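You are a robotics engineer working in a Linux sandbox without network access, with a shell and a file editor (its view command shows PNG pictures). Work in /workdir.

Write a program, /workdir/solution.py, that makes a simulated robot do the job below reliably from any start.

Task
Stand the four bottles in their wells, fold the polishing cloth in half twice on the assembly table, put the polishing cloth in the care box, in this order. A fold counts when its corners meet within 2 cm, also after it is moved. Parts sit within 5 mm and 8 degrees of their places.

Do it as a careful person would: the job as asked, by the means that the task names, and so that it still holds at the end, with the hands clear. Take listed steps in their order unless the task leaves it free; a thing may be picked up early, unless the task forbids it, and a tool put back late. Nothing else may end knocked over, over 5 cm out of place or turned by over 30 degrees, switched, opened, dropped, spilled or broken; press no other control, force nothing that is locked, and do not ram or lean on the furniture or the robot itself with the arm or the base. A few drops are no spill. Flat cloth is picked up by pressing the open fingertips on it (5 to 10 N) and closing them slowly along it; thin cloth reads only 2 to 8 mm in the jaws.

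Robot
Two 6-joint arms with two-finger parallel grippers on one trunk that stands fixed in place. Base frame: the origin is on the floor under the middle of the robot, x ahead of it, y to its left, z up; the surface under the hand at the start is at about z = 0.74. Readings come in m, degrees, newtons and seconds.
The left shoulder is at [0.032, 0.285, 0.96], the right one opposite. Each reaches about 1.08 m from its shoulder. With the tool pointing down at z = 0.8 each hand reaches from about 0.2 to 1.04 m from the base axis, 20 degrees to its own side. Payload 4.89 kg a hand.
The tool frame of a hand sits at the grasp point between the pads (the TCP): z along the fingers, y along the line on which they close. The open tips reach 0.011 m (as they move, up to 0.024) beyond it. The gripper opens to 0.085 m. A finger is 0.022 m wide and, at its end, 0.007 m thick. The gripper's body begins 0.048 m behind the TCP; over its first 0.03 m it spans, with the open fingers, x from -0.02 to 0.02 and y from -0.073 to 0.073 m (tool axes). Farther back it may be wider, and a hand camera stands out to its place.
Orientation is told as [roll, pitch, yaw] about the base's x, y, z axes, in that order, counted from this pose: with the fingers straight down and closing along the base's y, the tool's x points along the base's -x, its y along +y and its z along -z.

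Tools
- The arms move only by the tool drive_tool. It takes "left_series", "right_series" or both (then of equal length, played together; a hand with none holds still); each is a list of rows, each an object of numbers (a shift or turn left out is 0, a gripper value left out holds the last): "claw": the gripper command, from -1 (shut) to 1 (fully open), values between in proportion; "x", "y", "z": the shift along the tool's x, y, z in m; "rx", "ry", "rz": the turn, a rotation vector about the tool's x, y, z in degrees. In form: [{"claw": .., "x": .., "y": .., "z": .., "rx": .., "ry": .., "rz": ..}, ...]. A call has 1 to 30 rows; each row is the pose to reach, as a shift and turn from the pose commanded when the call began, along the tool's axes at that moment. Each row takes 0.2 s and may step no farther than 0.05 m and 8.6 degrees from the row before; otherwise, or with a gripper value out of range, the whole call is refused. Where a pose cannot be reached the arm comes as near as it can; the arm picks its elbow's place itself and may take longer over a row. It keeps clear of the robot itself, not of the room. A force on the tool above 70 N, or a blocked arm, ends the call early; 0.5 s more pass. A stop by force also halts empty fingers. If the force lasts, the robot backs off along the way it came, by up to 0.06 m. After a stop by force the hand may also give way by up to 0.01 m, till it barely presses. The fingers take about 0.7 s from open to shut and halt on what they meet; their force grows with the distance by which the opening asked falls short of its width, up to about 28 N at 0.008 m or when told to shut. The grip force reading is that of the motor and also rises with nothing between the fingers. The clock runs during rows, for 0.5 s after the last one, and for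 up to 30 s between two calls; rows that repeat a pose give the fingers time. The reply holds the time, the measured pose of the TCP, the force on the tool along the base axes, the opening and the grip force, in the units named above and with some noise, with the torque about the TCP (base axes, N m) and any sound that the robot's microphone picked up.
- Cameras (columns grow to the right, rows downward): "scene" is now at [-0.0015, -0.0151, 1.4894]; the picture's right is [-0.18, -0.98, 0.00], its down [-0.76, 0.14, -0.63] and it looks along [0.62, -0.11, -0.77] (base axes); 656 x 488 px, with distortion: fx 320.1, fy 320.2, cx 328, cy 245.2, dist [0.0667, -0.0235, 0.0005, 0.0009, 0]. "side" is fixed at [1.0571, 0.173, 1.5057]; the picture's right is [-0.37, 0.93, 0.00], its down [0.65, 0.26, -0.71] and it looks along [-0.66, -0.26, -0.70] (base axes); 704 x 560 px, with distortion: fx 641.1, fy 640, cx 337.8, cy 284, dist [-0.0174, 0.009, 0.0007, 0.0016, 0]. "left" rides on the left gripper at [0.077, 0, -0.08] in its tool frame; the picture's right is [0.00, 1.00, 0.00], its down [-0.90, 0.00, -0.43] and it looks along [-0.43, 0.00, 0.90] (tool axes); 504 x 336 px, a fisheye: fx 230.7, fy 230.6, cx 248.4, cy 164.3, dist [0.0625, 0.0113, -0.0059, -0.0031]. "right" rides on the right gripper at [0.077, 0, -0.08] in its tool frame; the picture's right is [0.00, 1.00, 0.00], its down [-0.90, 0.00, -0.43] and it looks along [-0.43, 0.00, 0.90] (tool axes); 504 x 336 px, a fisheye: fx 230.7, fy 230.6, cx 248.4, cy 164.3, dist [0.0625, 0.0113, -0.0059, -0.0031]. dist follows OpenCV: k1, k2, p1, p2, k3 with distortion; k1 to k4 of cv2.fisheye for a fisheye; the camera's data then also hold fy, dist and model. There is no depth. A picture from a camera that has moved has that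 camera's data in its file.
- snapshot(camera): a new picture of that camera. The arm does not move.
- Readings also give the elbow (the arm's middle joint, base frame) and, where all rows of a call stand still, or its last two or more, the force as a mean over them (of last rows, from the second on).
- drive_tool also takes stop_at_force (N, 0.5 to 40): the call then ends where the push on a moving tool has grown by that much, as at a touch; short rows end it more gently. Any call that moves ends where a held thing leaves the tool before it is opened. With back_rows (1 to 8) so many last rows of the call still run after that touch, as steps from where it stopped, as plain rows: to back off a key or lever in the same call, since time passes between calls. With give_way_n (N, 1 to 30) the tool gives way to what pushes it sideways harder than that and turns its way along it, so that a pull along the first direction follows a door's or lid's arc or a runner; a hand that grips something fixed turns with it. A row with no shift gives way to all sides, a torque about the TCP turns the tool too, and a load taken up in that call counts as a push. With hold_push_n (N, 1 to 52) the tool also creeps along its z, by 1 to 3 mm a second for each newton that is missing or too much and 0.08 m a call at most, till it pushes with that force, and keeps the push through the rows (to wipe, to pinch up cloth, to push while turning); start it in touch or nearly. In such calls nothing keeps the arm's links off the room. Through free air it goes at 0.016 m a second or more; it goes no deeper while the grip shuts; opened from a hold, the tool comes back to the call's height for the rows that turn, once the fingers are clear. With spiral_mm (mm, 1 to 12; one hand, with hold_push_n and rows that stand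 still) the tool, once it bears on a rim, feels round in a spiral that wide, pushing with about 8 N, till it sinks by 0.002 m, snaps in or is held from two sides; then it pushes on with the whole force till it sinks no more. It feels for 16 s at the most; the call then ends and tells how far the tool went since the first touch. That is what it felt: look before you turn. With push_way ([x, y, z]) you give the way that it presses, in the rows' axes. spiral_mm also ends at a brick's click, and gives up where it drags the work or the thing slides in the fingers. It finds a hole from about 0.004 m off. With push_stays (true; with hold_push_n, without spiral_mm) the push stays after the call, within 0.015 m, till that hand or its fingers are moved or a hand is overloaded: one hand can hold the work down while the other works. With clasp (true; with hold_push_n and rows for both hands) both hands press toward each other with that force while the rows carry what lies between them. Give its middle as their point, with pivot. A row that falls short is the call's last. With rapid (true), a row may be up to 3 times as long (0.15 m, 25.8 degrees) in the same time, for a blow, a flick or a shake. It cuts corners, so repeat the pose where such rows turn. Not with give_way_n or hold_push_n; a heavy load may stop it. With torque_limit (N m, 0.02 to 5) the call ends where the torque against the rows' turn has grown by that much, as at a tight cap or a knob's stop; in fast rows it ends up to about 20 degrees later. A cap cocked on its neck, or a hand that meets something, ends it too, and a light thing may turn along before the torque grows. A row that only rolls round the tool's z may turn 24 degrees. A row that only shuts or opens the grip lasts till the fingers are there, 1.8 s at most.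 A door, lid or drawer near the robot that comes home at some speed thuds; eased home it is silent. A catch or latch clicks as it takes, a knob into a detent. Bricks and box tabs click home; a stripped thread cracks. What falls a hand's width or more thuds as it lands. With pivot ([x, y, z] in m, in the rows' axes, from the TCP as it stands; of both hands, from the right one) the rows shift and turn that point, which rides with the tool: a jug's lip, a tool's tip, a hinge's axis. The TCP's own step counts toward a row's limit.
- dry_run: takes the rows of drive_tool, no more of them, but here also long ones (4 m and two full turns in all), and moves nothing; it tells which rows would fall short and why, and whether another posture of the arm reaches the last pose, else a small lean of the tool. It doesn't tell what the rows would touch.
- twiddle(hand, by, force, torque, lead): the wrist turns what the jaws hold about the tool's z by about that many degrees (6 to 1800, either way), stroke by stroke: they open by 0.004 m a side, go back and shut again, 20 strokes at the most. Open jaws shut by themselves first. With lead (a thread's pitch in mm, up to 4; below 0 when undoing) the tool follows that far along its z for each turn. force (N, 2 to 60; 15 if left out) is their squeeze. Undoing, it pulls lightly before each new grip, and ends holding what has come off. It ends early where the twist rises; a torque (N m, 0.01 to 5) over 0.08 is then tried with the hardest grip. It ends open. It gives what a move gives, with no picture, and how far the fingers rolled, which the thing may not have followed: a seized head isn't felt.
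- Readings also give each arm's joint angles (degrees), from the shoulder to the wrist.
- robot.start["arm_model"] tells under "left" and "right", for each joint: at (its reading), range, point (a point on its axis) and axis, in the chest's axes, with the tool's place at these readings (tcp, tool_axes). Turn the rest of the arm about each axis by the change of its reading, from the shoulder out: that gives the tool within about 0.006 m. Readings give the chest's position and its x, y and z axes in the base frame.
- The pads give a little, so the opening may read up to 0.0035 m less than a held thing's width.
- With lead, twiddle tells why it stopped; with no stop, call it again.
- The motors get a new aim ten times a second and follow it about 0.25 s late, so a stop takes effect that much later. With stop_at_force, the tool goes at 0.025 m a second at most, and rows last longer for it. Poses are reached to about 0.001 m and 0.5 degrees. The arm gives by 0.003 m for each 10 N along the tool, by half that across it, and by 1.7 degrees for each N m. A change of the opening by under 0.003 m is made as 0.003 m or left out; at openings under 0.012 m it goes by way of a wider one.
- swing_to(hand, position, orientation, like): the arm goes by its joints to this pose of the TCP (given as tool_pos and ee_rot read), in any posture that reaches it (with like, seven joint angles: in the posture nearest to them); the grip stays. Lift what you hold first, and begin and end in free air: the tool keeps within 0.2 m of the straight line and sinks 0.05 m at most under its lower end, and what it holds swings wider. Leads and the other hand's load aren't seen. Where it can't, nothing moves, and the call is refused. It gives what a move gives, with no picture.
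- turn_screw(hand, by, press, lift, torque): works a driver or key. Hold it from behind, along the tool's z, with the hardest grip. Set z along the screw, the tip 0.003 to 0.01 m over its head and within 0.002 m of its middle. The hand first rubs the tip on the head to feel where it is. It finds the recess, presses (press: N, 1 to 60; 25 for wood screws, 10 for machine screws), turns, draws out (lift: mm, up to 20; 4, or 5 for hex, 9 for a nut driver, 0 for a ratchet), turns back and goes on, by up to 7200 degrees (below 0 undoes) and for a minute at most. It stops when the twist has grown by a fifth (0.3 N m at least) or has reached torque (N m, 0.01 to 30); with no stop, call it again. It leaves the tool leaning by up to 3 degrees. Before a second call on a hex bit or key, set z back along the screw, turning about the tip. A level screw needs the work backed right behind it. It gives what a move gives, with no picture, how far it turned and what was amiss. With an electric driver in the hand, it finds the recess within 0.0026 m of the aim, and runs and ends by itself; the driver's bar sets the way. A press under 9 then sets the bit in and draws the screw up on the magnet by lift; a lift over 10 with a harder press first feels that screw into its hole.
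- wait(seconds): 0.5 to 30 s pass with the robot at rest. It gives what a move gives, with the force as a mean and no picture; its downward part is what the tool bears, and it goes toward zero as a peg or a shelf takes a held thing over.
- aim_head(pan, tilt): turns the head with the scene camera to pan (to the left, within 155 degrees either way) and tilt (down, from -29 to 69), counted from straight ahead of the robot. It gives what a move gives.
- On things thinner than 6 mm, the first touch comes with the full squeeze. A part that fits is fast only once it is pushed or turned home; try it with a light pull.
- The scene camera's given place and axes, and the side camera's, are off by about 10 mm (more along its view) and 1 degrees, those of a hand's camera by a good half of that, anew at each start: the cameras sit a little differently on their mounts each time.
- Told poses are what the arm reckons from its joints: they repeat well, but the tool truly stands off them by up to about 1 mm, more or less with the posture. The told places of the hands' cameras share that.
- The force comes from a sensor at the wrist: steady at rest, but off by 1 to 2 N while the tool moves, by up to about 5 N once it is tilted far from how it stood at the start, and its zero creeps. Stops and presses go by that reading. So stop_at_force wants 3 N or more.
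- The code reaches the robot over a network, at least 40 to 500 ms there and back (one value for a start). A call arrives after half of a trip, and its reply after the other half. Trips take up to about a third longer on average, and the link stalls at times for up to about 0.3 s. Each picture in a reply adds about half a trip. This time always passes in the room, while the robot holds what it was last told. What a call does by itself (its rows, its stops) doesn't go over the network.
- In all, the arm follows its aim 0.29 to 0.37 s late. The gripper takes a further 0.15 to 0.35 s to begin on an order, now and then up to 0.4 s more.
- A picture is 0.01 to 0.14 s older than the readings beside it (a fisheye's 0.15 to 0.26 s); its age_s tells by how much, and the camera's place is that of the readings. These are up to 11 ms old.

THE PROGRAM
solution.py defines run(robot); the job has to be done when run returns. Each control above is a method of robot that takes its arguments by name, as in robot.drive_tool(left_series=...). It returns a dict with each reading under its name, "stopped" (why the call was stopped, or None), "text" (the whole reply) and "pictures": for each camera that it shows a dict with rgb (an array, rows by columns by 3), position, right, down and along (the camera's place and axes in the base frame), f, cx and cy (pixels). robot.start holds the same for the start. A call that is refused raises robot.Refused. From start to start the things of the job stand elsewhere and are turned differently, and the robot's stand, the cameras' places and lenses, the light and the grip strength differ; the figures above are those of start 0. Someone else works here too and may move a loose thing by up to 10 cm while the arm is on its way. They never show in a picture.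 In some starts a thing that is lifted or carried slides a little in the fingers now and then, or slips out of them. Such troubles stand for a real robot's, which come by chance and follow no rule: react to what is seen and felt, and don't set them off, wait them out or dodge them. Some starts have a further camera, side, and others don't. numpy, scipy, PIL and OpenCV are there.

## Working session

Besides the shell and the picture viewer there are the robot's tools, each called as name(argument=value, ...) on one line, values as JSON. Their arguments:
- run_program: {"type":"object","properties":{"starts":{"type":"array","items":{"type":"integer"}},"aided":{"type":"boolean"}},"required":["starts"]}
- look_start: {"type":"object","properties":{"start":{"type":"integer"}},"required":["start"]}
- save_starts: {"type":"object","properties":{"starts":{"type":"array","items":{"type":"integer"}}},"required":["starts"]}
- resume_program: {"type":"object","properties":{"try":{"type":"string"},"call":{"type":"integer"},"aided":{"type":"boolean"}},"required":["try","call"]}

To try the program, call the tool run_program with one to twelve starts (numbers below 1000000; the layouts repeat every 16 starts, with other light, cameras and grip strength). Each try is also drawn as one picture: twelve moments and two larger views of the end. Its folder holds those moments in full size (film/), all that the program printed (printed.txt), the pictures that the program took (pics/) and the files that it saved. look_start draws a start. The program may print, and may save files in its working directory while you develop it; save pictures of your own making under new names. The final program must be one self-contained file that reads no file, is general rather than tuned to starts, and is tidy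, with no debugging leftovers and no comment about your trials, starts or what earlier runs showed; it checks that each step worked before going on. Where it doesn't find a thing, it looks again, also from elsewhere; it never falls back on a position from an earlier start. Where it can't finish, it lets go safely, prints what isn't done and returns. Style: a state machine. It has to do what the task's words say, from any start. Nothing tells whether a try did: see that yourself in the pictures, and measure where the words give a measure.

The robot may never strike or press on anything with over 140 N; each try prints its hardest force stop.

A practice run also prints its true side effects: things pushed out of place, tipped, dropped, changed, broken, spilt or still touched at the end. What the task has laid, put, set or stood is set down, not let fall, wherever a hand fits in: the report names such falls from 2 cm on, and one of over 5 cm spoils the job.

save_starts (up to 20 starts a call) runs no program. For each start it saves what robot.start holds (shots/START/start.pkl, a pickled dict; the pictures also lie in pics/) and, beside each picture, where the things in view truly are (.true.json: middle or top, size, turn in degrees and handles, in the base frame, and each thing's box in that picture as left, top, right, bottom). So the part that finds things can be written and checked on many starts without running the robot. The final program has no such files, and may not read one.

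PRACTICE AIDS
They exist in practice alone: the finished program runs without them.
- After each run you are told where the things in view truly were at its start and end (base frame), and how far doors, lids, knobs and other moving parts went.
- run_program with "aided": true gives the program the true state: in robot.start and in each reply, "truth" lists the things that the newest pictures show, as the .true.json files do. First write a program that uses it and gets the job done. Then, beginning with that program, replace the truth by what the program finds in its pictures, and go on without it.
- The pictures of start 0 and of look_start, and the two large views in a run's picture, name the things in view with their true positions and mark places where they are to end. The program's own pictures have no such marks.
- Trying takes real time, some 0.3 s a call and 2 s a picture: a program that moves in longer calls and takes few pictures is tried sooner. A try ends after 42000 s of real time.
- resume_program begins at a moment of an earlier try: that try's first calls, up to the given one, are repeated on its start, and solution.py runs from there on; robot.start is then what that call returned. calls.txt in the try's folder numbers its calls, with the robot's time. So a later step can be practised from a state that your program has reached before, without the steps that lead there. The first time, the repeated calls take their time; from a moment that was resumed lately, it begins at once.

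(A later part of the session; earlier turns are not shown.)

```bash
cd /workdir; ls; ls dev dev/queue; cat dev/h2.py; wc -l src/*.py; cat dev/build.sh
```

```text
dev
pics
runs
shots
solution.py
src
start0
view
dev:
base.py
build.sh
data.py
dry.py
e1.py
e10.py
e11.py
e12.py
e13.py
e14.py
e15.py
e3.py
ed.py
exp1.py
exp10.py
exp11.py
exp12.py
exp2.py
exp3.py
exp4.py
exp5.py
exp6.py
exp7.py
exp8.py
exp9.py
fingerba.py
force_slide.py
h2.py
harness.py
hooks.py
k.py
mont.py
nobottles.py
p.py
queue
respread.py
sol_015.py
src_v1
src_v2
src_v3
src_v4
src_v5
src_v6
src_v7
src_v8
st0.py
t_bottles.py
t_cloth0.py
t_cloth1.py
t_cloth2.py
t_cloth3.py
t_dry.py
t_dry2.py
t_dry3.py
t_flap.py
t_held.py
t_ob.py
t_place.py
t_plan.py
t_reach.py
t_room.py
t_survey.py
t_x.py
vc.py
views.py
vr.py
vt.py
vw.py
vz.py
wellba.py

dev/queue:
a1.q.done
a2.q.done
a3.q.done
f1a.q.done
f1b.q.done
f2a.q.done
f2b.q.done
g1a.q.done
g1b.q.done
g2a.q.done
g2b.q.done
h1a.q.done
h1b.q.done
h1c.q.done
h1d.q.done
h2a.q.done
h2b.q.done
i1.q.done
j1.q.done
j2a.q.done
j2b.q.done
k1.q.done
k2a.q.done
k2b.q.done
k2c.q.done
l1.q.done
m1.q.done
n1.q.done
n2.q.done
n3.q.done
o1a.q.done
o1b.q.done
o1c.q.done


# ======== harness: resume from any run
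import glob
def setup(robot, run, table, folds=0):
    job = Job(robot); rig, room = job.rig, job.room
    F, T = pickle.load(open(sorted(glob.glob('/workdir/runs/%s/p0*.pkl' % run))[5], 'rb'))[3:]
    for arm in SIDES: rig.fix[arm], rig.tint[arm] = F[arm.name], T[arm.name]
    rig.rest(); rig.told = {arm: rig.pose(arm) for arm in (LEFT, RIGHT)}
    if _truth(rig, 'polishing cloth') is None: rig.picture(LEFT)
    job.cloth_at = at(_truth(rig, 'polishing cloth')['centre'], 0)
    room.box = room.board = Box((table[0] - 0.074, table[1] - 0.195), 0.0); job.folds = folds
    P = room.grid.points(TABLE); room.table = (abs(P[..., 0] - table[0]) < 0.39) & (abs(P[..., 1] - table[1]) < 0.75)
    room.bottles = {k.name: Bottle(k, room.box.well(k), UP) for k in KINDS}
    return job
def cl(job, tag, arms=None): print('  %-6s' % tag, 'pic %d' % _N[0], _hands(job.rig, arms or job.pinching), _cloth(job.rig)[6:-20])
def pics(job, tag, arms):
    for arm in arms: job.rig.picture(arm)
    cl(job, tag, arms)
def true_corners(job):
    C = np.array(_truth(job.rig, 'polishing cloth')['own_corners']) * [1, 1, 0]; m = C.mean(0)
    return np.array([C[np.argmax((C - m) @ d)] for d in ([-1, -1, 0], [1, -1, 0], [1, 1, 0], [-1, 1, 0])])
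def _claim():
    import os
    for f in sorted(glob.glob('/workdir/dev/queue/*.q')):
        try: os.rename(f, f + '.done')
        except OSError: continue
        s = open(f + '.done').read(); print('QUEUE', os.path.basename(f), time.strftime('%H:%M:%S')); exec(s, globals()); return
    raise SystemExit('no queue')
def run(robot):
    _claim(); PROG(robot); print('END', time.strftime('%H:%M:%S'))
def fold1(robot, run, table, shift=0.0):
    job = setup(robot, run, table); job.corners = true_corners(job); PINCHES[0].inset += shift; job.first_fold(); return job
def steps(job, state, n):
    for _ in range(n): state = state()
    return state
def fold12(robot, run, table, shift=0.0):
    job = fold1(robot, run, table, shift); steps(job, job.inspect_cloth, 2); return job
def stow(robot, run, table, corners, split=True, square=True):
    job = setup(robot, run, table, 2); job.corners = np.array([at(c, 0) for c in corners]) / 1000
    carry = job.carry
    def c2(ways, **o):
        _rel(job, 'before')
        for w in ways[RIGHT]:
            carry({RIGHT: [w]}, **o)
            if _truth(job.rig, 'polishing cloth') is None: job.rig.picture(RIGHT)
            _rel(job, 'leg')
    if split: job.carry = c2
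    s = job.stow_cloth()
    if square: s(); job.look_into_box(); _rel(job, 'END')
    return job
C58 = [(465, -21), (629, -8), (632, 145), (472, 138)]
C187 = [(0, 0)]
def sq(job, legs, z=0.015, inset=(0.04, 0.035)):
    rig, box = job.rig, job.room.box
    job.lies_in_box(job.look_into_box())
    ring = box.local(job.outline.ring)
    left = ring[ring[:, 0] < ring[:, 0].min() + 0.05, 1].max(); near = ring[ring[:, 1] > left - 0.05, 0].min()
    frame = down_frame(-box.axes[:, 0])
    def pose(x, y, z): return box.point(x, y, BOX_FLOOR + z) - tip_reach(0.0) * frame[:, 2], frame
    x0, y0 = near + inset[0], left - inset[1]; yw = BOX_HALF_WIDTH - inset[1]
    job.glide({RIGHT: pose(x0, y0, 0.05)}, 0.0)
    rig.go({RIGHT: [pose(x0, y0, z)]}, step=0.008, pause=1); print('F', rig.force(RIGHT)); _rel(job, 'fold down')
    for dx, dy, *zz in legs:
        rig.go({RIGHT: [pose(x0 + dx, yw + dy, *(zz or [z]))]}, step=0.008, pause=1); _rel(job, 'fold leg %s %s F%s' % (dx, dy, rig.force(RIGHT).round(1)))
    rig.go({RIGHT: [rig.shifted(RIGHT, 0.035 * UP)]}, pause=2); _rel(job, 'fold END')
def stow2(robot, run, table, split=False):
    job = setup(robot, run, table, 2)
    import re
    line = [l for l in open('/workdir/runs/%s/log.txt' % run) if 'seen (' in l][-1]
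    job.corners = np.array([[float(a), float(b), 0] for a, b in re.findall(r'\((-?\d+) (-?\d+)\)', line)[:4]]) / 1000
    carry = job.carry
    def c2(ways, **o):
        for w in ways[RIGHT]:
            carry({RIGHT: [w]}, **o); _rel(job, 'fold leg')
    if split: job.carry = c2
    job.stow_cloth(); _rel(job, 'fold stowed')
    return job
   163 src/10_geometry.py
   119 src/20_gripper.py
    72 src/30_shot.py
   355 src/40_bottles.py
   188 src/50_box.py
   115 src/55_cloth.py
   202 src/60_motion.py
   220 src/70_plan.py
   158 src/75_clothplan.py
   326 src/80_job.py
   375 src/85_clothjob.py
    83 src/99_run.py
  2376 total
#!/bin/bash
# usage: build.sh [extra files appended]
cd /workdir; for f in src/*.py; do cat $f; echo; echo; done | python3 -c "import sys; sys.stdout.write(sys.stdin.read().rstrip()+'\n')" > solution.py
for f in "$@"; do cat $f >> solution.py; done
python3 -B -c "import solution"; wc -l solution.py
```

```bash
cd /workdir; cat src/85_clothjob.py; cat src/75_clothplan.py
```

```text
class ClothStates(BottleStates):

    def find_cloth(self):
        """Look over the whole table for the cloth."""
        rig, room = self.rig, self.room
        for looks in OVERVIEWS:
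            self.glide(looks, OPEN)
            shots = [rig.shot(arm) for arm in looks]
            room.map_table(shots)
            room.map_cloth(shots)
            if room.cloth_middle() is not None:
                self.cloth_at = room.cloth_middle()
                return self.inspect_cloth
        raise Trouble("the cloth is not seen")

    def look_at_cloth(self):
        """Both hands look down on the cloth, each from its own side."""
        rig, room = self.rig, self.room
        for _ in range(3):
            self.glide({arm: within_reach(arm, at(self.cloth_at + 0.1 * side, 0.99), down_frame(side))
                        for arm, side in SIDES.items()}, OPEN)
            outline = Outline([rig.shot(arm) for arm in SIDES], TABLE + 0.004, self.cloth_at, 0.36, room.others(None))
            aimed, self.cloth_at = self.cloth_at, outline.middle
            if np.linalg.norm(outline.middle - aimed) < 0.04:
                break
        return outline

    def inspect_cloth(self):
        """Judge from the cloth's outline what is to be done with it next."""
        room = self.room
        self.outline = self.look_at_cloth()
        self.corners = self.outline.oblong(AHEAD)
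        folds = folds_of(self.corners)
        on_table = (room.support(self.outline.ring) == TABLE).mean() > 0.97
        gap = room.board.off_board(self.outline.ring).min()
        if self.spread and on_table and gap > FINGER_ROOM:
            ridged = folds != 0 or self.outline.area < 0.93 * CLOTH ** 2
            if ridged and self.tries["smooth"] < 2 and self.outline.area > 0.8 * CLOTH ** 2 and smoothing(self.outline):
                return self.smooth_cloth
            if folds == 0:
                return self.first_fold
        if folds and folds == self.folds and self.fold_is_true(folds):
            if on_table and gap > 0.7 * FINGER_ROOM:
                return self.second_fold if folds == 1 else self.check_box
            return self.slide_cloth
        return self.start_over(layered=folds != 0 and bool(folds or self.folds))

    def start_over(self, layered):
        """The state that opens the cloth out again. Where corners lie on each other, one hand must part them first."""
        self.folds, self.lower, self.layered = 0, [], layered
        self.tries["spread"] += 1
        stuck = self.tries["spread"] > (4 if self.outline.area > 0.7 * CLOTH ** 2 else 2)
        return self.drag_cloth if layered or stuck else self.spread_cloth

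    def fold_is_true(self, folds):
        """Whether, by the outline, the corners just laid over meet those that were seen beneath them."""
        lower, self.lower, errors = self.lower, [], [0.0]
        for corner, toward in lower:
            offsets = self.corners - corner
            near = np.argmin(np.linalg.norm(offsets, axis=1))
            spine = max((offsets[near - 1], offsets[(near + 1) % 4]), key=lambda offset: offset @ toward)
            errors.append(np.linalg.norm(offsets[near]))
            errors.append(2 * (spine @ toward - SHAPES[folds][folds - 1]) if folds else 0.0)
        return max(errors) < 0.03

    def touch(self, poses, newtons):
        """Press the fingertips down on the cloth at these poses."""
        rig = self.rig
        idle = {arm: rig.force(arm)[2] for arm in poses}
        rig.go({arm: [(position + 0.016 * UP, frame)] for arm, (position, frame) in poses.items()})
        rig.move({arm: [pose] for arm, pose in poses.items()}, step=0.008)
        rig.press({arm: idle[arm] + newtons for arm in poses})

    def pinch(self, poses, newtons):
        """Press the open fingertips down at these poses and close them. Gives what each hand then holds."""
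        rig = self.rig
        self.touch(poses, newtons)
        self.pinching, self.spread = list(poses), False
        rig.grip({arm: 0.0 for arm in poses}, lift=0.0012)
        return {arm: rig.width(arm) for arm in poses}

    def carry(self, ways, **options):
        """Move hands that hold the cloth, and check that they still do."""
        self.rig.go(ways, **options)
        if min(self.rig.width(arm) for arm in ways) < 0.0012:
            raise Trouble("the cloth has left the fingers")

    def release(self, opening, rise=0.0):
        rig, arms = self.rig, self.pinching
        rig.grip({arm: opening for arm in arms}, lift=rise)
        self.pinching = []
        rig.go({arm: [rig.shifted(arm, 0.09 * UP)] for arm in arms})

    def pinch_tips(self, tips, outward):
        """Look at each tip from close by, then pinch it. False if the cloth no longer lies as it did."""
        rig, room = self.rig, self.room
        poses = {arm: tip_pose(room, arm, tip, outward[arm]) for arm, tip in tips.items()}
        self.glide({arm: (position + 0.075 * UP, frame) for arm, (position, frame) in poses.items()}, TIP_OPENING)
        for arm, tip in tips.items():
            floor = poses[arm][0][2] - tip_reach(TIP_OPENING)
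            near = [t for t in Outline([rig.shot(arm)], floor + 0.007, tip.point, 0.15, room.others(None)).tips()
                    if np.linalg.norm(t.point - tip.point) < 0.025 and angle(t.out, tip.out) < 40]
            poses[arm] = tip_pose(room, arm, near[0], outward[arm]) if near else None
            if poses[arm] is None:
                return False
        if min(self.pinch(poses, 4.0).values()) < 0.0012:
            raise Trouble("a tip of the cloth was missed")
        return True

    def pinch_top_layer(self, arm, tip):
        """Pinch up the top layer alone, a little way in from a tip, with a light touch."""
        rig, width = self.rig, 0.03
        frame = tip_pose(self.room, arm, tip, tip.out)[1]
        self.glide({arm: (at(tip.point - 0.035 * tip.out, TABLE + 0.06 + tip_reach(width)), frame)}, width)
        idle = rig.force(arm)[2]
        rig.move({arm: [rig.shifted(arm, -0.063 * UP)]}, step=0.004, stop_at_force=3)
        for _ in range(4):
            excess = rig.force(arm)[2] - idle - 2.0
            if abs(excess) < 0.5:
                break
            rig.move({arm: [rig.shifted(arm, np.clip(excess / 1000, -0.003, 0.003) * UP)]}, pause=1)
        self.pinching = [arm]
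        rig.grip({arm: 0.0}, lift=tip_reach(0.0) - tip_reach(width))

    def spread_cloth(self):
        """Take two neighbouring corners, let the cloth hang from them, and draw it out flat on the table."""
        rig = self.rig
        tips = choose_tips(self.room, self.outline)
        if tips is None:
            return self.drag_cloth
        if not self.pinch_tips(tips, SIDES):
            return self.inspect_cloth
        place = folding_place(self.room)
        shrink = min(0.98, SLACK_SPAN / np.linalg.norm(rig.told[LEFT][0] - rig.told[RIGHT][0]))
        start, rise = (rig.told[LEFT][0] + rig.told[RIGHT][0]) / 2, 0.1 * UP
        hang, swing = at(place - 0.24 * AHEAD, 1.09), wrap(90 - bearing(rig.told[LEFT][0] - rig.told[RIGHT][0]))
        ways = {}
        for arm, side in SIDES.items():
            position, frame = rig.told[arm]
            twist = wrap(bearing(side) - bearing(frame[:, 0]))
            offset = shrink * (position - start)
            ways[arm] = [(start + rise + (hang - start - rise) * [s, s, math.sqrt(s)] + turn(UP, s * swing) @ offset,
                          turn(UP, s * twist) @ frame) for s in (0.0, 0.25, 0.5, 0.75, 1.0)]
        self.carry(ways)
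        rig.move({arm: [(hang + (CLOTH / 2 - 0.005) * side, down_frame(side))] for arm, side in SIDES.items()},
                 step=0.005, stop_at_force=3)
        span = min(SLACK_SPAN, np.linalg.norm(rig.told[LEFT][0] - rig.told[RIGHT][0]))
        self.carry({arm: [(at(place + x * AHEAD + span / 2 * side, z), down_frame(side)) for x, z in LAYING]
                    for arm, side in SIDES.items()})
        self.release(0.04, rise=0.004)
        self.cloth_at, self.spread, self.tries["smooth"] = place, True, 0
        taken_at = tips[LEFT].point - self.outline.middle
        self.skew = 1 if self.skew is None else self.skew * np.sign(taken_at[0] * taken_at[1])
        return self.inspect_cloth

    def smooth_cloth(self):
        """Draw the ridges out of the open cloth, with a fingertip on each far corner."""
        rig, strokes = self.rig, smoothing(self.outline)
        self.tries["smooth"] += 1
        self.glide({arm: (position + 0.04 * UP, frame) for arm, ((position, frame), _) in strokes.items()}, 0.0)
        self.touch({arm: pose for arm, (pose, _) in strokes.items()}, 4.0)
        rig.go({arm: [rig.shifted(arm, shift)] for arm, (_, shift) in strokes.items()}, step=0.004, pause=1)
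        rig.go({arm: [rig.shifted(arm, rise * UP) for rise in (0.004, 0.008, 0.06)] for arm in strokes})
        return self.inspect_cloth

    def drag_cloth(self):
        """Lift the cloth by one tip, so that it falls open, and draw it out over the folding place."""
        rig, room, middle = self.rig, self.room, self.outline.middle
        options = []
        loose = self.layered * (LEFTWARD - AHEAD)
        for tip in sorted(self.outline.tips(),
                          key=lambda tip: -tip.sharpness - 4 * np.linalg.norm(tip.point - middle) - tip.out @ loose):
            for arm in SIDES:
                pose = tip_pose(room, arm, tip, tip.out)
                way = pose and drawing_way(room, arm, arm.roll(*pose))
                if way:
                    options.append((arm, tip, way))
                    break
        if not options:
            raise Trouble("no tip of the cloth is within reach")
        arm, tip, way = options[self.tries["drag"] // 2 % len(options)]
        self.tries["drag"] += 1
        self.glide({other: self.aside(other) for other in SIDES if other is not arm})
        if self.layered:
            self.pinch_top_layer(arm, tip)
        elif not self.pinch_tips({arm: tip}, {arm: tip.out}):
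            return self.inspect_cloth
        position, roll = rig.told[arm][0], arm.roll(*rig.told[arm])
        self.carry({arm: [within_reach(arm, *hanging_pose(arm, at(position, z), roll)) for z in (0.85, 1.0, way[0][0][2])]
                    + way[:1]}, pause=4)
        self.carry({arm: way[1:]})
        self.release(0.04, rise=0.004)
        self.cloth_at, self.tries["spread"], self.skew = (way[0][0] + way[-1][0]) * [0.5, 0.5, 0], 0, 0
        return self.inspect_cloth

    def slide_cloth(self):
        """Draw the folded cloth, with a fingertip on its leading edge, back to where it is best taken."""
        rig, middle, ring = self.rig, self.outline.middle, self.outline.ring
        shift = folding_place(self.room) - CLOTH / 4 * (AHEAD - (self.folds - 1) * LEFTWARD) - middle
        edge = ring[np.argmax((ring - middle) @ shift / np.linalg.norm(ring - middle, axis=1))]
        spot, frame = at(edge - 0.035 * unit(shift), TABLE + tip_reach(0.0)), down_frame(LEFTWARD)
        self.tries["slide"] += 1
        if self.tries["slide"] > 3 or not LEFT.reaches(spot + 0.07 * UP, frame, spare=0.002):
            return self.start_over(layered=True)
        self.glide({RIGHT: self.aside(RIGHT), LEFT: (spot + 0.05 * UP, frame)}, 0.0)
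        idle = rig.force(LEFT)[2]
        rig.move({LEFT: [(spot, frame)]}, step=0.004, stop_at_force=3)
        rig.press({LEFT: idle + 4.0})
        rig.go({LEFT: [rig.shifted(LEFT, shift)]}, step=0.008, pause=1)
        rig.go({LEFT: [rig.shifted(LEFT, 0.06 * UP)]})
        self.cloth_at = middle + shift
        return self.inspect_cloth

    def find_corner(self, arm, near, a, b, reach):
        """The outline that this hand sees, and in it the corner of the edges that face a and b, or None."""
        outline = Outline([self.rig.shot(arm)], TABLE + 0.004 + 0.003 * self.folds, near, 0.15)
        corner, blunt = outline.corner(near, unit(a + b), reach)
        if blunt > 0.022:
            return outline, None
        return outline, outline.square(corner, a, b) if self.folds else corner

    def pinch_edge(self, ends, out):
        """Pinch the edge that faces out, each arm near the corner given to it, with its camera toward that corner.

        False if the cloth no longer lies as it did."""
        rig, pinch = self.rig, PINCHES[self.folds]
        self.glide({arm: (position + 0.045 * UP, frame) for arm, (corner, side) in ends.items()
                    for position, frame in [edge_pose(corner - pinch.inset * side, out, side, pinch)]}, pinch.width)
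        poses = {}
        self.tries["edge"] += 1
        for arm, (corner, side) in ends.items():
            outline, seen = self.find_corner(arm, corner, out, side, 0.018)
            if seen is None and self.tries["edge"] < 3:
                return False
            spot = (corner if seen is None else seen) - pinch.inset * side
            point = outline.edge(spot, out)
            poses[arm] = edge_pose(spot if point is None else point, out, side, pinch)
        self.tries["edge"] = 0
        if min(self.pinch(poses, 7.0).values()) < pinch.thickness:
            raise Trouble("the fingers have not all the layers of the cloth's edge")
        return True

    def lay_down(self, pins, out, lean):
        """Keep each outer fingertip on its pin's place while the other finger opens and lets the flap unfold."""
        rig, pinch = self.rig, PINCHES[self.folds]
        for _ in range(3):
            steps = {}
            for arm, (point, side) in pins.items():
                widths = [rig.width(arm), *np.linspace(max(0.013, rig.width(arm) + 0.004), pinch.opening, 7)]
                steps[arm] = [(*finger_pose(point, out, side, lean, width), asked)
                              for width, asked in zip(widths + widths[-1:], widths[1:] + 2 * widths[-1:])]
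            if not rig.play(steps):
                break
        self.pinching = []

    def fold(self, hands, toward, aims):
        """Lay the edge that faces toward over the one opposite.

        Each hand has the corner that it carries, the corner that this is to meet, and the side that they are on."""
        rig, pinch = self.rig, PINCHES[self.folds]
        if not all(arm.reaches(*edge_pose(upper - pinch.inset * side, toward, side, pinch), spare=0.002)
                   for arm, (upper, _, side) in hands.items()):
            return self.slide_cloth if self.folds else self.start_over(layered=False)
        if not self.pinch_edge({arm: (upper, side) for arm, (upper, _, side) in hands.items()}, toward):
            return self.inspect_cloth
        starts = {arm: rig.told[arm][0] for arm in hands}
        lowers = {arm: lower for arm, (_, lower, _) in hands.items()}
        lost = np.clip(4 * (rig.width(LEFT) - DOUBLED), 0.0, 0.012) * self.folds

        def pin(arm):
            aim = lowers[arm] + at(aims[arm], 0.0)
            flap = pinch.flap - lost + np.clip(1.8 * (FREE_LENGTH - (starts[arm] - lowers[arm]) @ toward), 0.0, 0.02)
            return at(aim + flap * toward - pinch.inset * hands[arm][2], TABLE + pinch.pin)

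        def pose(arm, point, lean):
            return finger_pose(point, -toward, hands[arm][2], lean, rig.width(arm))

        def arc(marks, level):
            return {arm: [pose(arm, at(starts[arm] + share * (pin(arm) - starts[arm]), level + z), lean)
                          for share, z, lean in marks] for arm in hands}

        self.carry(arc(RISING, TABLE), pause=1)
        for arm, (_, lower, side) in hands.items():
            seen = self.find_corner(arm, lower, -toward, side, 0.045)[1]
            lowers[arm] = lower if seen is None else seen
        self.carry(arc(SINKING, TABLE + pinch.pin), step=SINK_STEP)
        self.lay_down({arm: (pin(arm), hands[arm][2]) for arm in hands}, -toward, SINKING[-1][2])
        rig.go({arm: [pose(arm, pin(arm) - x * toward + z * UP, lean) for x, z, lean in LEAVING] for arm in hands}, step=0.02)
        self.folds, self.tries["spread"] = self.folds + 1, 0
        self.lower = [(lower, toward) for lower in lowers.values()]
        self.cloth_at = self.cloth_at - CLOTH / 4 * toward
        return self.inspect_cloth

    def first_fold(self):
        """Both hands bring the far edge onto the near one.

        The upper layer is set a little to the left, as it will be the inner one of the second fold."""
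        near_right, far_right, far_left, near_left = self.corners
        left = unit(far_left + near_left - far_right - near_right)
        return self.fold({LEFT: (far_left, near_left, left), RIGHT: (far_right, near_right, -left)}, np.cross(left, UP),
                         {arm: FIRST_AIMS[arm] + self.skew * SKEW_AIMS[arm] for arm in SIDES})

    def second_fold(self):
        """The left hand brings the right edge onto the left one, so that the new crease faces the box."""
        near_right, _, _, near_left = self.corners
        right = unit(near_right - near_left)
        self.glide({RIGHT: self.aside(RIGHT)})
        return self.fold({LEFT: (near_right, near_left, np.cross(right, UP))}, right, SECOND_AIMS)

    def check_box(self):
        """Before the cloth is taken up, see that the box and the bottles are where they were."""
        self.glide({LEFT: self.aside(LEFT)})
        return self.stow_cloth if self.bottles_stand(self.look_into_box()) else self.choose_bottle

    def look_into_box(self):
        return self.look(RIGHT, self.room.box.point(-0.12, 0, 0), 1.08)

    def stow_cloth(self):
        """Pinch the middle of the last crease and draw the cloth, low and flat, over the rim onto the floor of the box."""
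        rig, box, pinch = self.rig, self.room.box, PINCHES[2]
        near_right, far_right, _, _ = self.corners
        ahead = unit(far_right - near_right)
        right = np.cross(ahead, UP)
        if not RIGHT.reaches(*edge_pose(near_right + pinch.inset * ahead, right, -ahead, pinch), spare=0.002):
            return self.slide_cloth
        if not self.pinch_edge({RIGHT: (near_right, -ahead)}, right):
            return self.inspect_cloth
        start, width, (ahead_in_box, left) = rig.told[RIGHT][0], rig.width(RIGHT), box.axes.T[:2]
        middle = box.floor + 0.005 * ahead_in_box
        self.carry({RIGHT: [finger_pose(at(start + x * right, TABLE + z), -right, -ahead, lean, width)
                            for x, z, lean in PEELING]
                    + [finger_pose(middle + y * left + z * UP, left, -ahead_in_box, lean, width)
                       for y, z, lean in STOWING]}, step=0.03)
        pin = middle + (pinch.flap - CLOTH / 4) * left + pinch.pin * UP
        self.carry({RIGHT: [finger_pose(pin, left, -ahead_in_box, PIN_LEAN, width)]}, step=SINK_STEP)
        self.lay_down({RIGHT: (pin, -ahead_in_box)}, left, PIN_LEAN)
        rig.go({RIGHT: [rig.shifted(RIGHT, 0.09 * UP)]})
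        self.cloth_at = box.floor * [1, 1, 0]
        return self.square_cloth

    def lies_in_box(self, shot):
        """Whether the shot shows the cloth within the box, at the size that two folds give it."""
        room = self.room
        self.outline = Outline([shot], BOX_FLOOR + 0.012, self.cloth_at, 0.3, room.others(None))
        size = np.array(cv2.minAreaRect(self.outline.ring[:, :2].astype(np.float32))[1])
        return (room.box.outside(self.outline.ring).max() < 0.012 and np.abs(size - CLOTH / 2).max() < 0.028
                and self.outline.area > 0.85 * size.prod())

    def square_cloth(self):
        """Slide the cloth's loose corners gently against the box's wall, to even them."""
        rig, box = self.rig, self.room.box
        if not self.lies_in_box(self.look_into_box()):
            return self.inspect_cloth
        ring = box.local(self.outline.ring)
        left = ring[ring[:, 0] < ring[:, 0].min() + 0.05, 1].max()
        near = ring[ring[:, 1] > left - 0.05, 0].min()
        frames = [turn(box.axes[:, 1], lean) @ down_frame(-box.axes[:, 0]) for lean in (0, -10, -20)]

        def pose(x, y, z):
            poses = [(box.point(x, y, BOX_FLOOR + z) - tip_reach(0.0) * frame[:, 2], frame) for frame in frames]
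            return next((pose for pose in poses if RIGHT.reaches(*pose)), poses[-1])

        start, end = (near + 0.04, left - 0.035), (near + 0.04, BOX_HALF_WIDTH - 0.026)
        self.glide({RIGHT: pose(*start, 0.05)}, 0.0)
        rig.go({RIGHT: [pose(*start, 0.015), pose(*end, 0.015)]}, step=0.008, pause=1)
        rig.go({RIGHT: [pose(*end, 0.05)]})
        return self.check_result

    def check_result(self):
        """See that the cloth lies folded within the box, and the bottles still stand in their wells."""
        shot = self.look_into_box()
        self.stowed = self.lies_in_box(shot)
        if not self.bottles_stand(shot):
            return self.choose_bottle
        return self.finish if self.stowed else self.inspect_cloth
# ---------------------------------------------------------------- planning with the cloth

AHEAD, LEFTWARD = heading(0), heading(90)
SIDES = {LEFT: LEFTWARD, RIGHT: -LEFTWARD}
TIP_OPENING = 0.046
# With the hands no farther apart than this, the edge between them is slack and does not snap back when let go.
SLACK_SPAN = 0.265
# The hands' way as they draw the hanging cloth out: ahead of its later middle, and up.
LAYING = [(-0.235, 1.05), (-0.18, 0.975), (-0.07, 0.875), (0.06, 0.79), (0.115, 0.772)]
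# The cloth's depth and width after no, one and two folds.
SHAPES = [(0.314, 0.318), (0.158, 0.32), (0.162, 0.158)]
# The leading fingertip's way in a fold: its share of the way, its height, and how far the fingers point back.
RISING = [(0.06, 0.038, 0), (0.25, 0.093, 10), (0.5, 0.117, 20)]
SINKING = [(0.75, 0.082, 32), (0.86, 0.052, 39), (0.95, 0.02, 42), (1.0, 0.0, 42)]
# Its way out from under the flap: onward, up, and how far the fingers point back.
LEAVING = [(0.055, 0.006, 34), (0.065, 0.06, 20)]
# A fingertip's way as it draws the folded cloth off the table: outward and up. Then in the box: leftward of the middle and up.
PEELING = [(0.015, 0.04, 5), (0.05, 0.085, 30)]
STOWING = [(0.16, 0.075, 35), (0.09, 0.075, 35), (0.04, 0.07, 35), (0.0, 0.06, 30), (-0.03, 0.042, 20)]
# One hand's way as it draws the cloth out by a tip: along the way, from the middle of the folding place, and up.
DRAWING = [(-0.27, 1.22), (-0.22, 1.12), (-0.1, 0.98), (0.06, 0.84), (0.21, 0.775)]
# The bare table that a fingertip needs beside an edge that it pinches.
FINGER_ROOM = 0.02
PIN_LEAN, SINK_STEP = 10, 0.012
# Allowances on each hand's aim, ahead and leftward. The open cloth skews along one of its diagonals, so the first fold
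# has a further one, which changes its sign when the cloth is laid out a quarter turn round.
FIRST_AIMS = {LEFT: np.array([-0.002, 0.007]), RIGHT: np.array([-0.006, 0.004])}
SKEW_AIMS = {LEFT: np.array([0.001, 0.001]), RIGHT: np.array([-0.0035, 0.0])}
SECOND_AIMS = {LEFT: np.array([-0.0005, 0.006])}
# Where less cloth than this is left between the pinch and the lower corner, the flap in the fingers is the longer.
FREE_LENGTH = 0.283
# Where two layers are thicker than this in the fingers, their flap is doubled up and so the shorter.
DOUBLED = 0.009


class Pinch:
    """How an edge of so many layers is pinched, and how it is laid down again.

    The fingers close from this width, inset from the corner, and with all the layers hold at least this thickness.
    The leading fingertip later comes to rest at the height pin, with a flap of cloth beyond it that falls flat as the
    fingers open."""

    def __init__(self, width, lean, inset, thickness, flap, pin, opening):
        self.width, self.lean, self.inset, self.thickness = width, lean, inset, thickness
        self.flap, self.pin, self.opening = flap, pin, opening


PINCHES = [Pinch(width=0.046, lean=5, inset=0.047, thickness=0.0015, flap=0.032, pin=0.014, opening=0.05),
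           Pinch(width=0.048, lean=8, inset=0.06, thickness=0.005, flap=0.050, pin=0.024, opening=0.06),
           Pinch(width=0.054, lean=13, inset=0.088, thickness=0.008, flap=0.044, pin=0.024, opening=0.058)]


def folds_of(corners):
    """The number of folds that fits an oblong of this size; None if none does."""
    for folds, shape in enumerate(SHAPES):
        if corners is not None and np.abs(sides_of(corners) - 2 * list(shape)).max() < 0.024:
            return folds
    return None


def finger_pose(point, out, camera, lean, width):
    """The pose in which the fingers close along out, with the outer one's tip at the point and, by lean, the lower."""
    along = np.cross(UP, out)
    frame = turn(along, lean) @ down_frame(along * np.sign(along @ camera))
    return point - tip_reach(width) * frame[:, 2] - width / 2 * np.sign(frame[:, 1] @ out) * frame[:, 1], frame


def edge_pose(point, out, camera, pinch):
    """The pose that presses one fingertip on the table just outside an edge, and the other on the cloth."""
    tip = at(point + 0.005 * out, TABLE + 0.007 * math.sin(math.radians(pinch.lean)) - 0.004)
    return finger_pose(tip, out, camera, pinch.lean, pinch.width)


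def tip_pose(room, arm, tip, outward):
    """The pose in which the arm pinches a tip and can then turn it outward; None if there is none."""
    spot = tip.point - 0.018 * tip.out
    floor = room.support(spot + finger_points(TIP_OPENING)[:, [1]] * np.cross(UP, tip.out))
    position = at(spot, np.nan_to_num(floor, nan=TABLE).max() + tip_reach(TIP_OPENING) - 0.001)
    for swing in (0, 10, -10, 20, -20, 30, -30):
        frame = down_frame(turn(UP, swing) @ tip.out)
        twist = arm.roll(position, frame) - arm.roll(position, down_frame(outward))
        if arm.reaches(position, frame) and arm.reaches(position + 0.1 * UP, frame, 0.004) and abs(twist) < 150 \
                and clearance(room, arm, (position + 0.006 * UP, frame), TIP_OPENING, cloth=False) > 0.002:
            return position, frame
    return None


def choose_tips(room, outline):
    """A tip for each hand: the two that are most likely to be the ends of one edge of the cloth."""
    tips, best = outline.tips()[:7], (2.2, None)
    for a in tips:
        for b in tips:
            span = np.linalg.norm(a.point - b.point)
            side = unit(a.point - b.point)
            merit = min(a.sharpness, 1.05) + min(b.sharpness, 1.05) + 3 * span + 0.1 * side[1] + 0.02 * (a.point + b.point)[0]
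            if 0.15 < span < CLOTH + 0.012 and side[1] > -0.1 and merit > best[0]:
                poses = {LEFT: tip_pose(room, LEFT, a, LEFTWARD), RIGHT: tip_pose(room, RIGHT, b, -LEFTWARD)}
                if None not in poses.values() and np.linalg.norm(poses[LEFT][0] - poses[RIGHT][0]) > 0.15:
                    best = merit, {LEFT: a, RIGHT: b}
    return best[1]


def smoothing(outline):
    """For each hand, a spot near a far corner and the shift that squares the cloth; None if it is too far from square."""
    near_right, far_right, far_left, near_left = map(outline.farthest, outline.diagonals(AHEAD))
    left, strokes = unit(near_left - near_right), {}
    ahead = np.cross(left, UP)
    for arm, corner, side in ((LEFT, far_left, left), (RIGHT, far_right, -left)):
        shift = (near_right + near_left) / 2 + (CLOTH + 0.008) * ahead + CLOTH / 2 * side - corner
        spot = corner - 0.016 * (ahead + side)
        if np.linalg.norm(shift) > 0.06 or not arm.reaches(at(spot + shift, TABLE + 0.06), down_frame(side), spare=0.002):
            return None
        strokes[arm] = (at(spot, TABLE + 0.001 + tip_reach(0.0)), down_frame(side)), shift
    return strokes if abs(np.linalg.norm(near_left - near_right) - CLOTH) < 0.016 else None


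def bare_table(room):
    points = room.grid.points(TABLE)
    return room.table & (room.clutter == 0) & (room.board.off_board(points) > 0.004) & (room.box.outside(points) > 0.06)


def nearest_middle(y):
    """How far ahead the open cloth's middle must be, so that the arms keep clear of themselves in the first fold."""
    return np.maximum(0.555, 0.486 + 0.7 * np.abs(y))


def folding_place(room):
    """The middle of a bare part of the table where both arms reach the open cloth, in line with the box if it can be."""
    roomy = ndimage.minimum_filter(bare_table(room), int((CLOTH + 0.065) / room.grid.cell), mode="constant")
    spots = room.grid.points(0.0)[roomy]
    if not len(spots):
        raise Trouble("no room on the table to spread the cloth")
    cost = np.linalg.norm((spots - room.box.floor - CLOTH / 4 * AHEAD) * [2, 1, 0], axis=1)
    cost += 10 * np.maximum(nearest_middle(spots[:, 1]) - spots[:, 0], 0)
    cost += 4 * np.maximum(CLOTH / 2 + 3.5 * FINGER_ROOM - room.board.off_board(spots), 0)
    for arm, side in SIDES.items():
        cost += 10 * np.maximum(np.linalg.norm((spots + 0.16 * AHEAD + 0.11 * side - arm.base)[:, :2], axis=1) - 0.86, 0)
    return spots[np.argmin(cost)]


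def hanging_pose(arm, position, roll):
    """A pose for a hand from which the cloth hangs; the higher it is, the more its fingers point outward."""
    outward = unit((position - arm.base) * [1, 1, 0])
    return position, arm.rolled(position, unit(max(0.0, position[2] - 0.85) / 0.37 * outward - UP), roll)


def drawing_way(room, arm, roll):
    """The poses in which one hand draws the hanging cloth out near the folding place; None if there is no room."""
    place, bare = folding_place(room), ndimage.distance_transform_edt(bare_table(room)) * room.grid.cell
    options = [(np.linalg.norm(shift) + 0.15 * abs(heading(way)[0]), place + shift, heading(way))
               for shift in Grid((0, 0), 0.18, 0.03).points(0.0).reshape(-1, 3) for way in range(-180, 180, 30)]
    for _, middle, way in sorted(options, key=lambda option: option[0]):
        spots = np.array([at(middle + along * way, z) for along, z in DRAWING])
        if room.at(bare, np.vstack([spots, spots[-1] + 0.04 * way])).min() > 0.09:
            poses = [hanging_pose(arm, spot, roll) for spot in spots]
            if all(arm.reaches(*pose, spare=0.03) for pose in poses):
                return poses
    return None
```

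```bash
cd /workdir; sed -i "s/p0\*.pkl' % run))\[5\]/p0*.pkl' % run))[7]/" dev/h2.py; grep -n "p0\*" dev/h2.py; for a in a1 a2 a3; do mv dev/queue/$a.q.done dev/queue/$a.q; echo "-- $a"; cat dev/queue/$a.q; done; dev/build.sh dev/hooks.py dev/h2.py; cat dev/hooks.py; ls runs/081_start187 | head -30
```

```text
7:    F, T = pickle.load(open(sorted(glob.glob('/workdir/runs/%s/p0*.pkl' % run))[7], 'rb'))[3:]
-- a1
def PROG(robot):
    job = stow2(robot, '081_start187', (0.71, -0.09), True); sq(job, [(0, -0.005), (0, 0.009), (0.01, 0.009), (0.02, 0.009)])
-- a2
def PROG(robot):
    PINCHES[2].inset = 0.070
    job = stow2(robot, '081_start187', (0.71, -0.09)); sq(job, [(0.02, -0.005), (0.028, 0.009)])
-- a3
def PROG(robot):
    PINCHES[2].inset = 0.104
    job = stow2(robot, '081_start187', (0.71, -0.09)); sq(job, [(0, 0.005), (0.0, 0.005, 0.02), (0.015, 0.009, 0.02)])
2565 solution.py


# ======== dev hooks
import pickle, time, traceback
np.set_printoptions(precision=4, suppress=True, linewidth=250)
_N = [0]; _CALLS = [0]
import builtins
def print(*a, **k):
    k.pop('flush', None)
    with open('log.txt', 'a') as f: builtins.print(*a, file=f, **k)
    t = ' '.join(map(str, a))
    if not t.startswith((' ', '[')) or t.startswith('  ==') and ' box ' not in t and 'fold' in t: builtins.print(t.split('CLOTH')[0][:150])
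def _truth(rig, name):
    for t in rig.reply.get('truth', []) or []:
        if t['name'].startswith(name): return t
class _Spy:
    def __init__(s, r): s.r = r; s.start = r.start; s.Refused = r.Refused
    def __getattr__(s, n):
        f = getattr(s.r, n)
        def g(**k):
            _CALLS[0] += 1; return f(**k)
        return g
_init = Rig.__init__
Rig.__init__ = lambda self, robot: _init(self, _Spy(robot))
def _picture(self, arm):
    r = self.robot.snapshot(camera=arm.name); p = r['pictures'][arm.name]; _N[0] += 1
    if r.get('truth') is not None: self.reply['truth'] = r['truth']
    pickle.dump((p, r.get('truth'), {k: v for k, v in self.reply.items() if k not in ('pictures', 'arm_model')}, {a.name: f for a, f in self.fix.items()}, {a.name: f for a, f in self.tint.items()}), open('p%03d_%s.pkl' % (_N[0], arm.name), 'wb'))
    return p
Rig.picture = _picture
def _hands(rig, arms): return ' '.join('%s(%.0f %.0f %.0f)F(%.1f %.1f %.1f)w%.1f' % (a.name[0], *((rig.pose(a)[0] - [0, 0, .74]) * 1000), *rig.force(a), rig.width(a) * 1000) for a in arms)
_play = Rig.play
_VERB = [False]; _SQ = [False]
def _dplay(self, steps, **o):
    s = _play(self, steps, **o)
    if _SQ[0]: print('      sq', _hands(self, steps), _cloth(self), (_truth(self, 'polishing cloth') or {}).get('centre'), (_truth(self, 'care box') or {}).get('top'))
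    if s or o or _VERB[0]: print('      play', o, _hands(self, steps), (s or '')[:70])
    return s
Rig.play = _dplay
def _cloth(rig):
    t = _truth(rig, 'polishing cloth')
    if not t: return ''
    c = np.array(t['own_corners'])
    return 'CLOTH %s open %.2f top %.3f' % (' '.join('(%.0f %.0f %.0f)' % tuple((p - [0, 0, 0.74]) * 1000) for p in c), t['lies_open'], t['top_z'])
def _rel(job, tag=''):
    t = _truth(job.rig, 'polishing cloth')
    if not t: return
    c = np.array(t['own_corners']) * 1000
    half = max(np.linalg.norm((c[a] - c[b])[:2]) for a in range(4) for b in range(a)) > 120
    pairs = [(a, b) for a in range(4) for b in range(4) if a != b and np.linalg.norm((c[a] - c[b])[:2]) < 120 and (c[a, 2], a) > (c[b, 2], b)]
    low = np.argsort(c[:, 2])
    show = sorted(pairs, key=lambda p: -c[p[0], 1]) if half else [(a, low[0]) for a in low[:0:-1]]
    print('  ==', tag, *['c%d-c%d %s' % (a, b, (c[a] - c[b]).round()) for a, b in show], 'max %.0f' % max([0] + [np.linalg.norm((c[a] - c[b])[:2]) for a, b in pairs]), _cloth(job.rig))
_T0 = time.time()
_FOUND = [None]; _fh = find_held
def find_held(v, g):
    _FOUND[0] = _fh(v, g); return _FOUND[0]
def _wrap(cls, name, state):
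    f = getattr(cls, name)
    @functools.wraps(f)
    def g(self, *a, **k):
        if state: print('[%5.0f real, t %5.1f, call %d, pic %d] %s %s' % (time.time() - _T0, self.rig.reply['time_s'], _CALLS[0], _N[0], name, self.kind.name if self.kind and 'bottle' in name else ''), flush=True)
        _VERB[0] = False
        if state and name not in ('finish', 'free_hands', 'put_bottle_back', 'put_cloth_down') and (time.time() - _T0 > 9000 or name == 'drag_cloth' and _NODRAG): print('   DEV STOP'); return self.finish
        if state: _SQ[0] = name == 'square_cloth'
        try: r = f(self, *a, **k)
        finally:
            _VERB[0] = False
            if name == 'lay_down' and self.folds == 2: _rel(self)
            if name == 'fold': _rel(self, 'fold%d' % self.folds)
            if name in ('pinch', 'carry', 'release'): print('    %s call %d pic %d' % (name, _CALLS[0], _N[0]), _hands(self.rig, self.pinching), _cloth(self.rig))
        if name == 'look_over_table':
            print('   box', self.room.box.origin, '%.1f' % self.room.box.yaw, *['| %s %s t%.0f m%.2f' % (n, b.middle, b.tilt, b.match) for n, b in self.room.bottles.items()])
        if name == 'choose_bottle' and r.__name__ == 'take_bottle': print('   ', self.kind.name, 'slant', self.grasp.slant, 'merit %.3f w %.3f' % (self.grasp.merit, self.grasp.width), self.grasp.pose[0], to_rpy(self.grasp.pose[1]).round())
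        if name == 'check_hold':
            t = _truth(self.rig, self.kind.name + ' bottle'); b = from_tool(self.held, self.rig.pose(RIGHT)); fd = _FOUND[0]
            print('    hold pic %d' % _N[0], 'found-planned', ((fd.foot - self.grasp.held.foot) * 1000).round(1), '%.1f deg m%.2f' % (angle(fd.axis, self.grasp.held.axis), fd.match), 'ADOPTED' if fd is self.held else '', 'w %.4f d%.1f' % (self.rig.width(RIGHT), 1000 * (self.rig.width(RIGHT) - self.gripped_at)), ('err', ((b.middle - t['centre']) * 1000).round(1), t['tilt'], round(b.tilt, 1)) if t else '')
        if name == 'make_room': print('    slid', self.kind.name, _truth(self.rig, self.kind.name + ' bottle'))
        if name == 'check_well': print('     m%.2f' % self.room.bottles[self.kind.name].match)
        if name == 'lies_in_box': print('    rect', (np.array(cv2.minAreaRect(self.outline.ring[:, :2].astype(np.float32))[1]) * 1000).round(), 'area %.4f outside %.4f' % (self.outline.area, self.room.box.outside(self.outline.ring).max()), r); _rel(self, 'box')
        if name == 'inspect_cloth':
            print('    seen', None if self.corners is None else (' '.join('(%.0f %.0f)' % tuple(p[:2] * 1000) for p in self.corners), (sides_of(self.corners) * 1000).round()), 'area %.4f' % self.outline.area, _cloth(self.rig))
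        if name == 'fold': print('    lower', [(c[:2] * 1000).round() for c, _ in self.lower])
        return r
    setattr(cls, name, g)
_HELP = ['check_hold', 'lower_into_well', 'pinch', 'carry', 'release', 'lay_down', 'fold', 'look_at_cloth', 'look_over_table', 'lies_in_box', 'look_into_box']
for _n in {n for c in Job.__mro__ if c not in (object, Handling) for n, v in vars(c).items() if callable(v) and not n.startswith('_') and v.__code__.co_argcount == 1} | set(_HELP):
    _wrap(Job, _n, _n not in _HELP)
_NODRAG = False
calls.txt
film
film.png
log.txt
p001_left.pkl
p002_right.pkl
p003_left.pkl
p004_right.pkl
p005_left.pkl
p006_right.pkl
p007_right.pkl
p008_right.pkl
p009_right.pkl
p010_right.pkl
p011_right.pkl
p012_right.pkl
p013_right.pkl
p014_right.pkl
p015_right.pkl
p016_right.pkl
p017_right.pkl
p018_right.pkl
p019_right.pkl
p020_right.pkl
p021_right.pkl
p022_right.pkl
p023_right.pkl
p024_right.pkl
p025_right.pkl
p026_right.pkl
```

resume_program(try="081_start187", call=161, aided=true)

```text
start 187: the program ran to its end; ended at 388 s after 25 calls; force stops 0; side effects: none; picture: runs/085_start187/film.png
truly, at the start (base frame, m): sealer bottle middle [0.676, -0.107, 0.806], turned 94.0 degrees; cleaner bottle middle [0.567, 0.052, 0.765], turned 178.0 degrees; polish bottle middle [0.401, 0.009, 0.757], turned 0.0 degrees; filler bottle middle [0.563, -0.137, 0.793], turned 61.0 degrees; polishing cloth middle [0.539, 0.174, 0.765], its own corners [[0.616, 0.23, 0.744], [0.548, 0.15, 0.742], [0.468, 0.272, 0.744], [0.622, 0.099, 0.751]], 21% lying open; assembly table top [0.71, -0.09, 0.74], turned -90.0 degrees; care box top [0.484, -0.285, 0.756], turned -90.0 degrees; care box middle [0.52, -0.285, 0.774], turned -90.0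 degrees; care kit board middle [0.52, -0.23, 0.746], turned -90.0 degrees
truly, at the end (base frame, m): sealer bottle middle [0.637, -0.203, 0.81], turned 104.0 degrees; cleaner bottle middle [0.637, -0.262, 0.818], turned 106.0 degrees; polish bottle middle [0.637, -0.32, 0.803], turned -176.0 degrees; filler bottle middle [0.637, -0.37, 0.797], turned 71.0 degrees; polishing cloth middle [0.491, -0.257, 0.769], its own corners [[0.433, -0.175, 0.781], [0.433, -0.175, 0.759], [0.436, -0.175, 0.766], [0.447, -0.175, 0.777]], 26% lying open; assembly table top [0.71, -0.09, 0.74], turned -90.0 degrees; care box top [0.484, -0.285, 0.756], turned -90.0 degrees; care kit board middle [0.52, -0.23, 0.746], turned -90.0 degrees; care box middle [0.52, -0.285, 0.774], turned -90.0 degrees; blue tile middle [0.425, -0.18, 0.444], turned -92.0 degrees; yellow tile middle [0.425, -0.26, 0.444], turned -178.0 degrees
QUEUE a1.q 14:55:57
  == fold leg c0-c1 [ 2. -4. 21.] c3-c1 [ 2.  3. 12.] c2-c1 [2. 3. 5.] max 7 
  == fold leg c0-c1 [-1.  1. 17.] c3-c1 [ 0.  4. 11.] c2-c1 [1. 3. 5.] max 4 
  == fold leg c0-c1 [-1.  2. 19.] c3-c1 [ 2.  4. 12.] c2-c1 [3. 3. 5.] max 4 
  == fold leg c0-c1 [ 0.  2. 18.] c3-c1 [ 6.  4. 11.] c2-c1 [6. 1. 5.] max 7 
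  == fold leg c0-c1 [-2.  8. 21.] c3-c1 [ 5.  8. 12.] c2-c1 [3. 1. 6.] max 9 
  == fold leg c0-c1 [-1.  7. 20.] c3-c1 [ 6.  6. 11.] c2-c1 [4. 0. 6.] max 9 
  == fold leg c0-c1 [-1.  5. 20.] c3-c1 [ 6.  5. 12.] c2-c1 [4. 0. 6.] max 8 
  == fold leg c0-c1 [-1.  4. 20.] c3-c1 [ 6.  4. 11.] c2-c1 [4. 0. 6.] max 7 
  == fold stowed c0-c1 [-6. -4. 20.] c3-c1 [ 6.  4. 12.] c2-c1 [4. 0. 6.] max 14 
F [-0.6  0.1  2.5]
  == fold down c0-c1 [-4. -5. 20.] c3-c1 [ 6.  4. 13.] c2-c1 [4. 0. 6.] max 13 
  == fold leg 0 -0.005 F[-0.1 -1.5  2.1] c0-c1 [-4. -5. 20.] c3-c1 [ 7.  3. 13.] c2-c1 [4. 0. 6.] max 14 
  == fold leg 0 0.009 F[ 0.3 -1.9  2.2] c0-c1 [-5. -1. 22.] c3-c1 [ 9.  0. 16.] c2-c1 [4. 0. 6.] max 14 
  == fold leg 0.01 0.009 F[-1.7 -0.3  2.5] c0-c1 [-1. -1. 22.] c3-c1 [14.  0. 18.] c2-c1 [3. 0. 6.] max 15 
  == fold leg 0.02 0.009 F[-1.8  0.   2.2] c0-c1 [ 0. -1. 22.] c3-c1 [14.  0. 18.] c2-c1 [3. 0. 7.] max 14 
  == fold END c0-c1 [ 0.  0. 22.] c3-c1 [14.  0. 18.] c2-c1 [3. 0. 7.] max 14 
END 15:03:20
```

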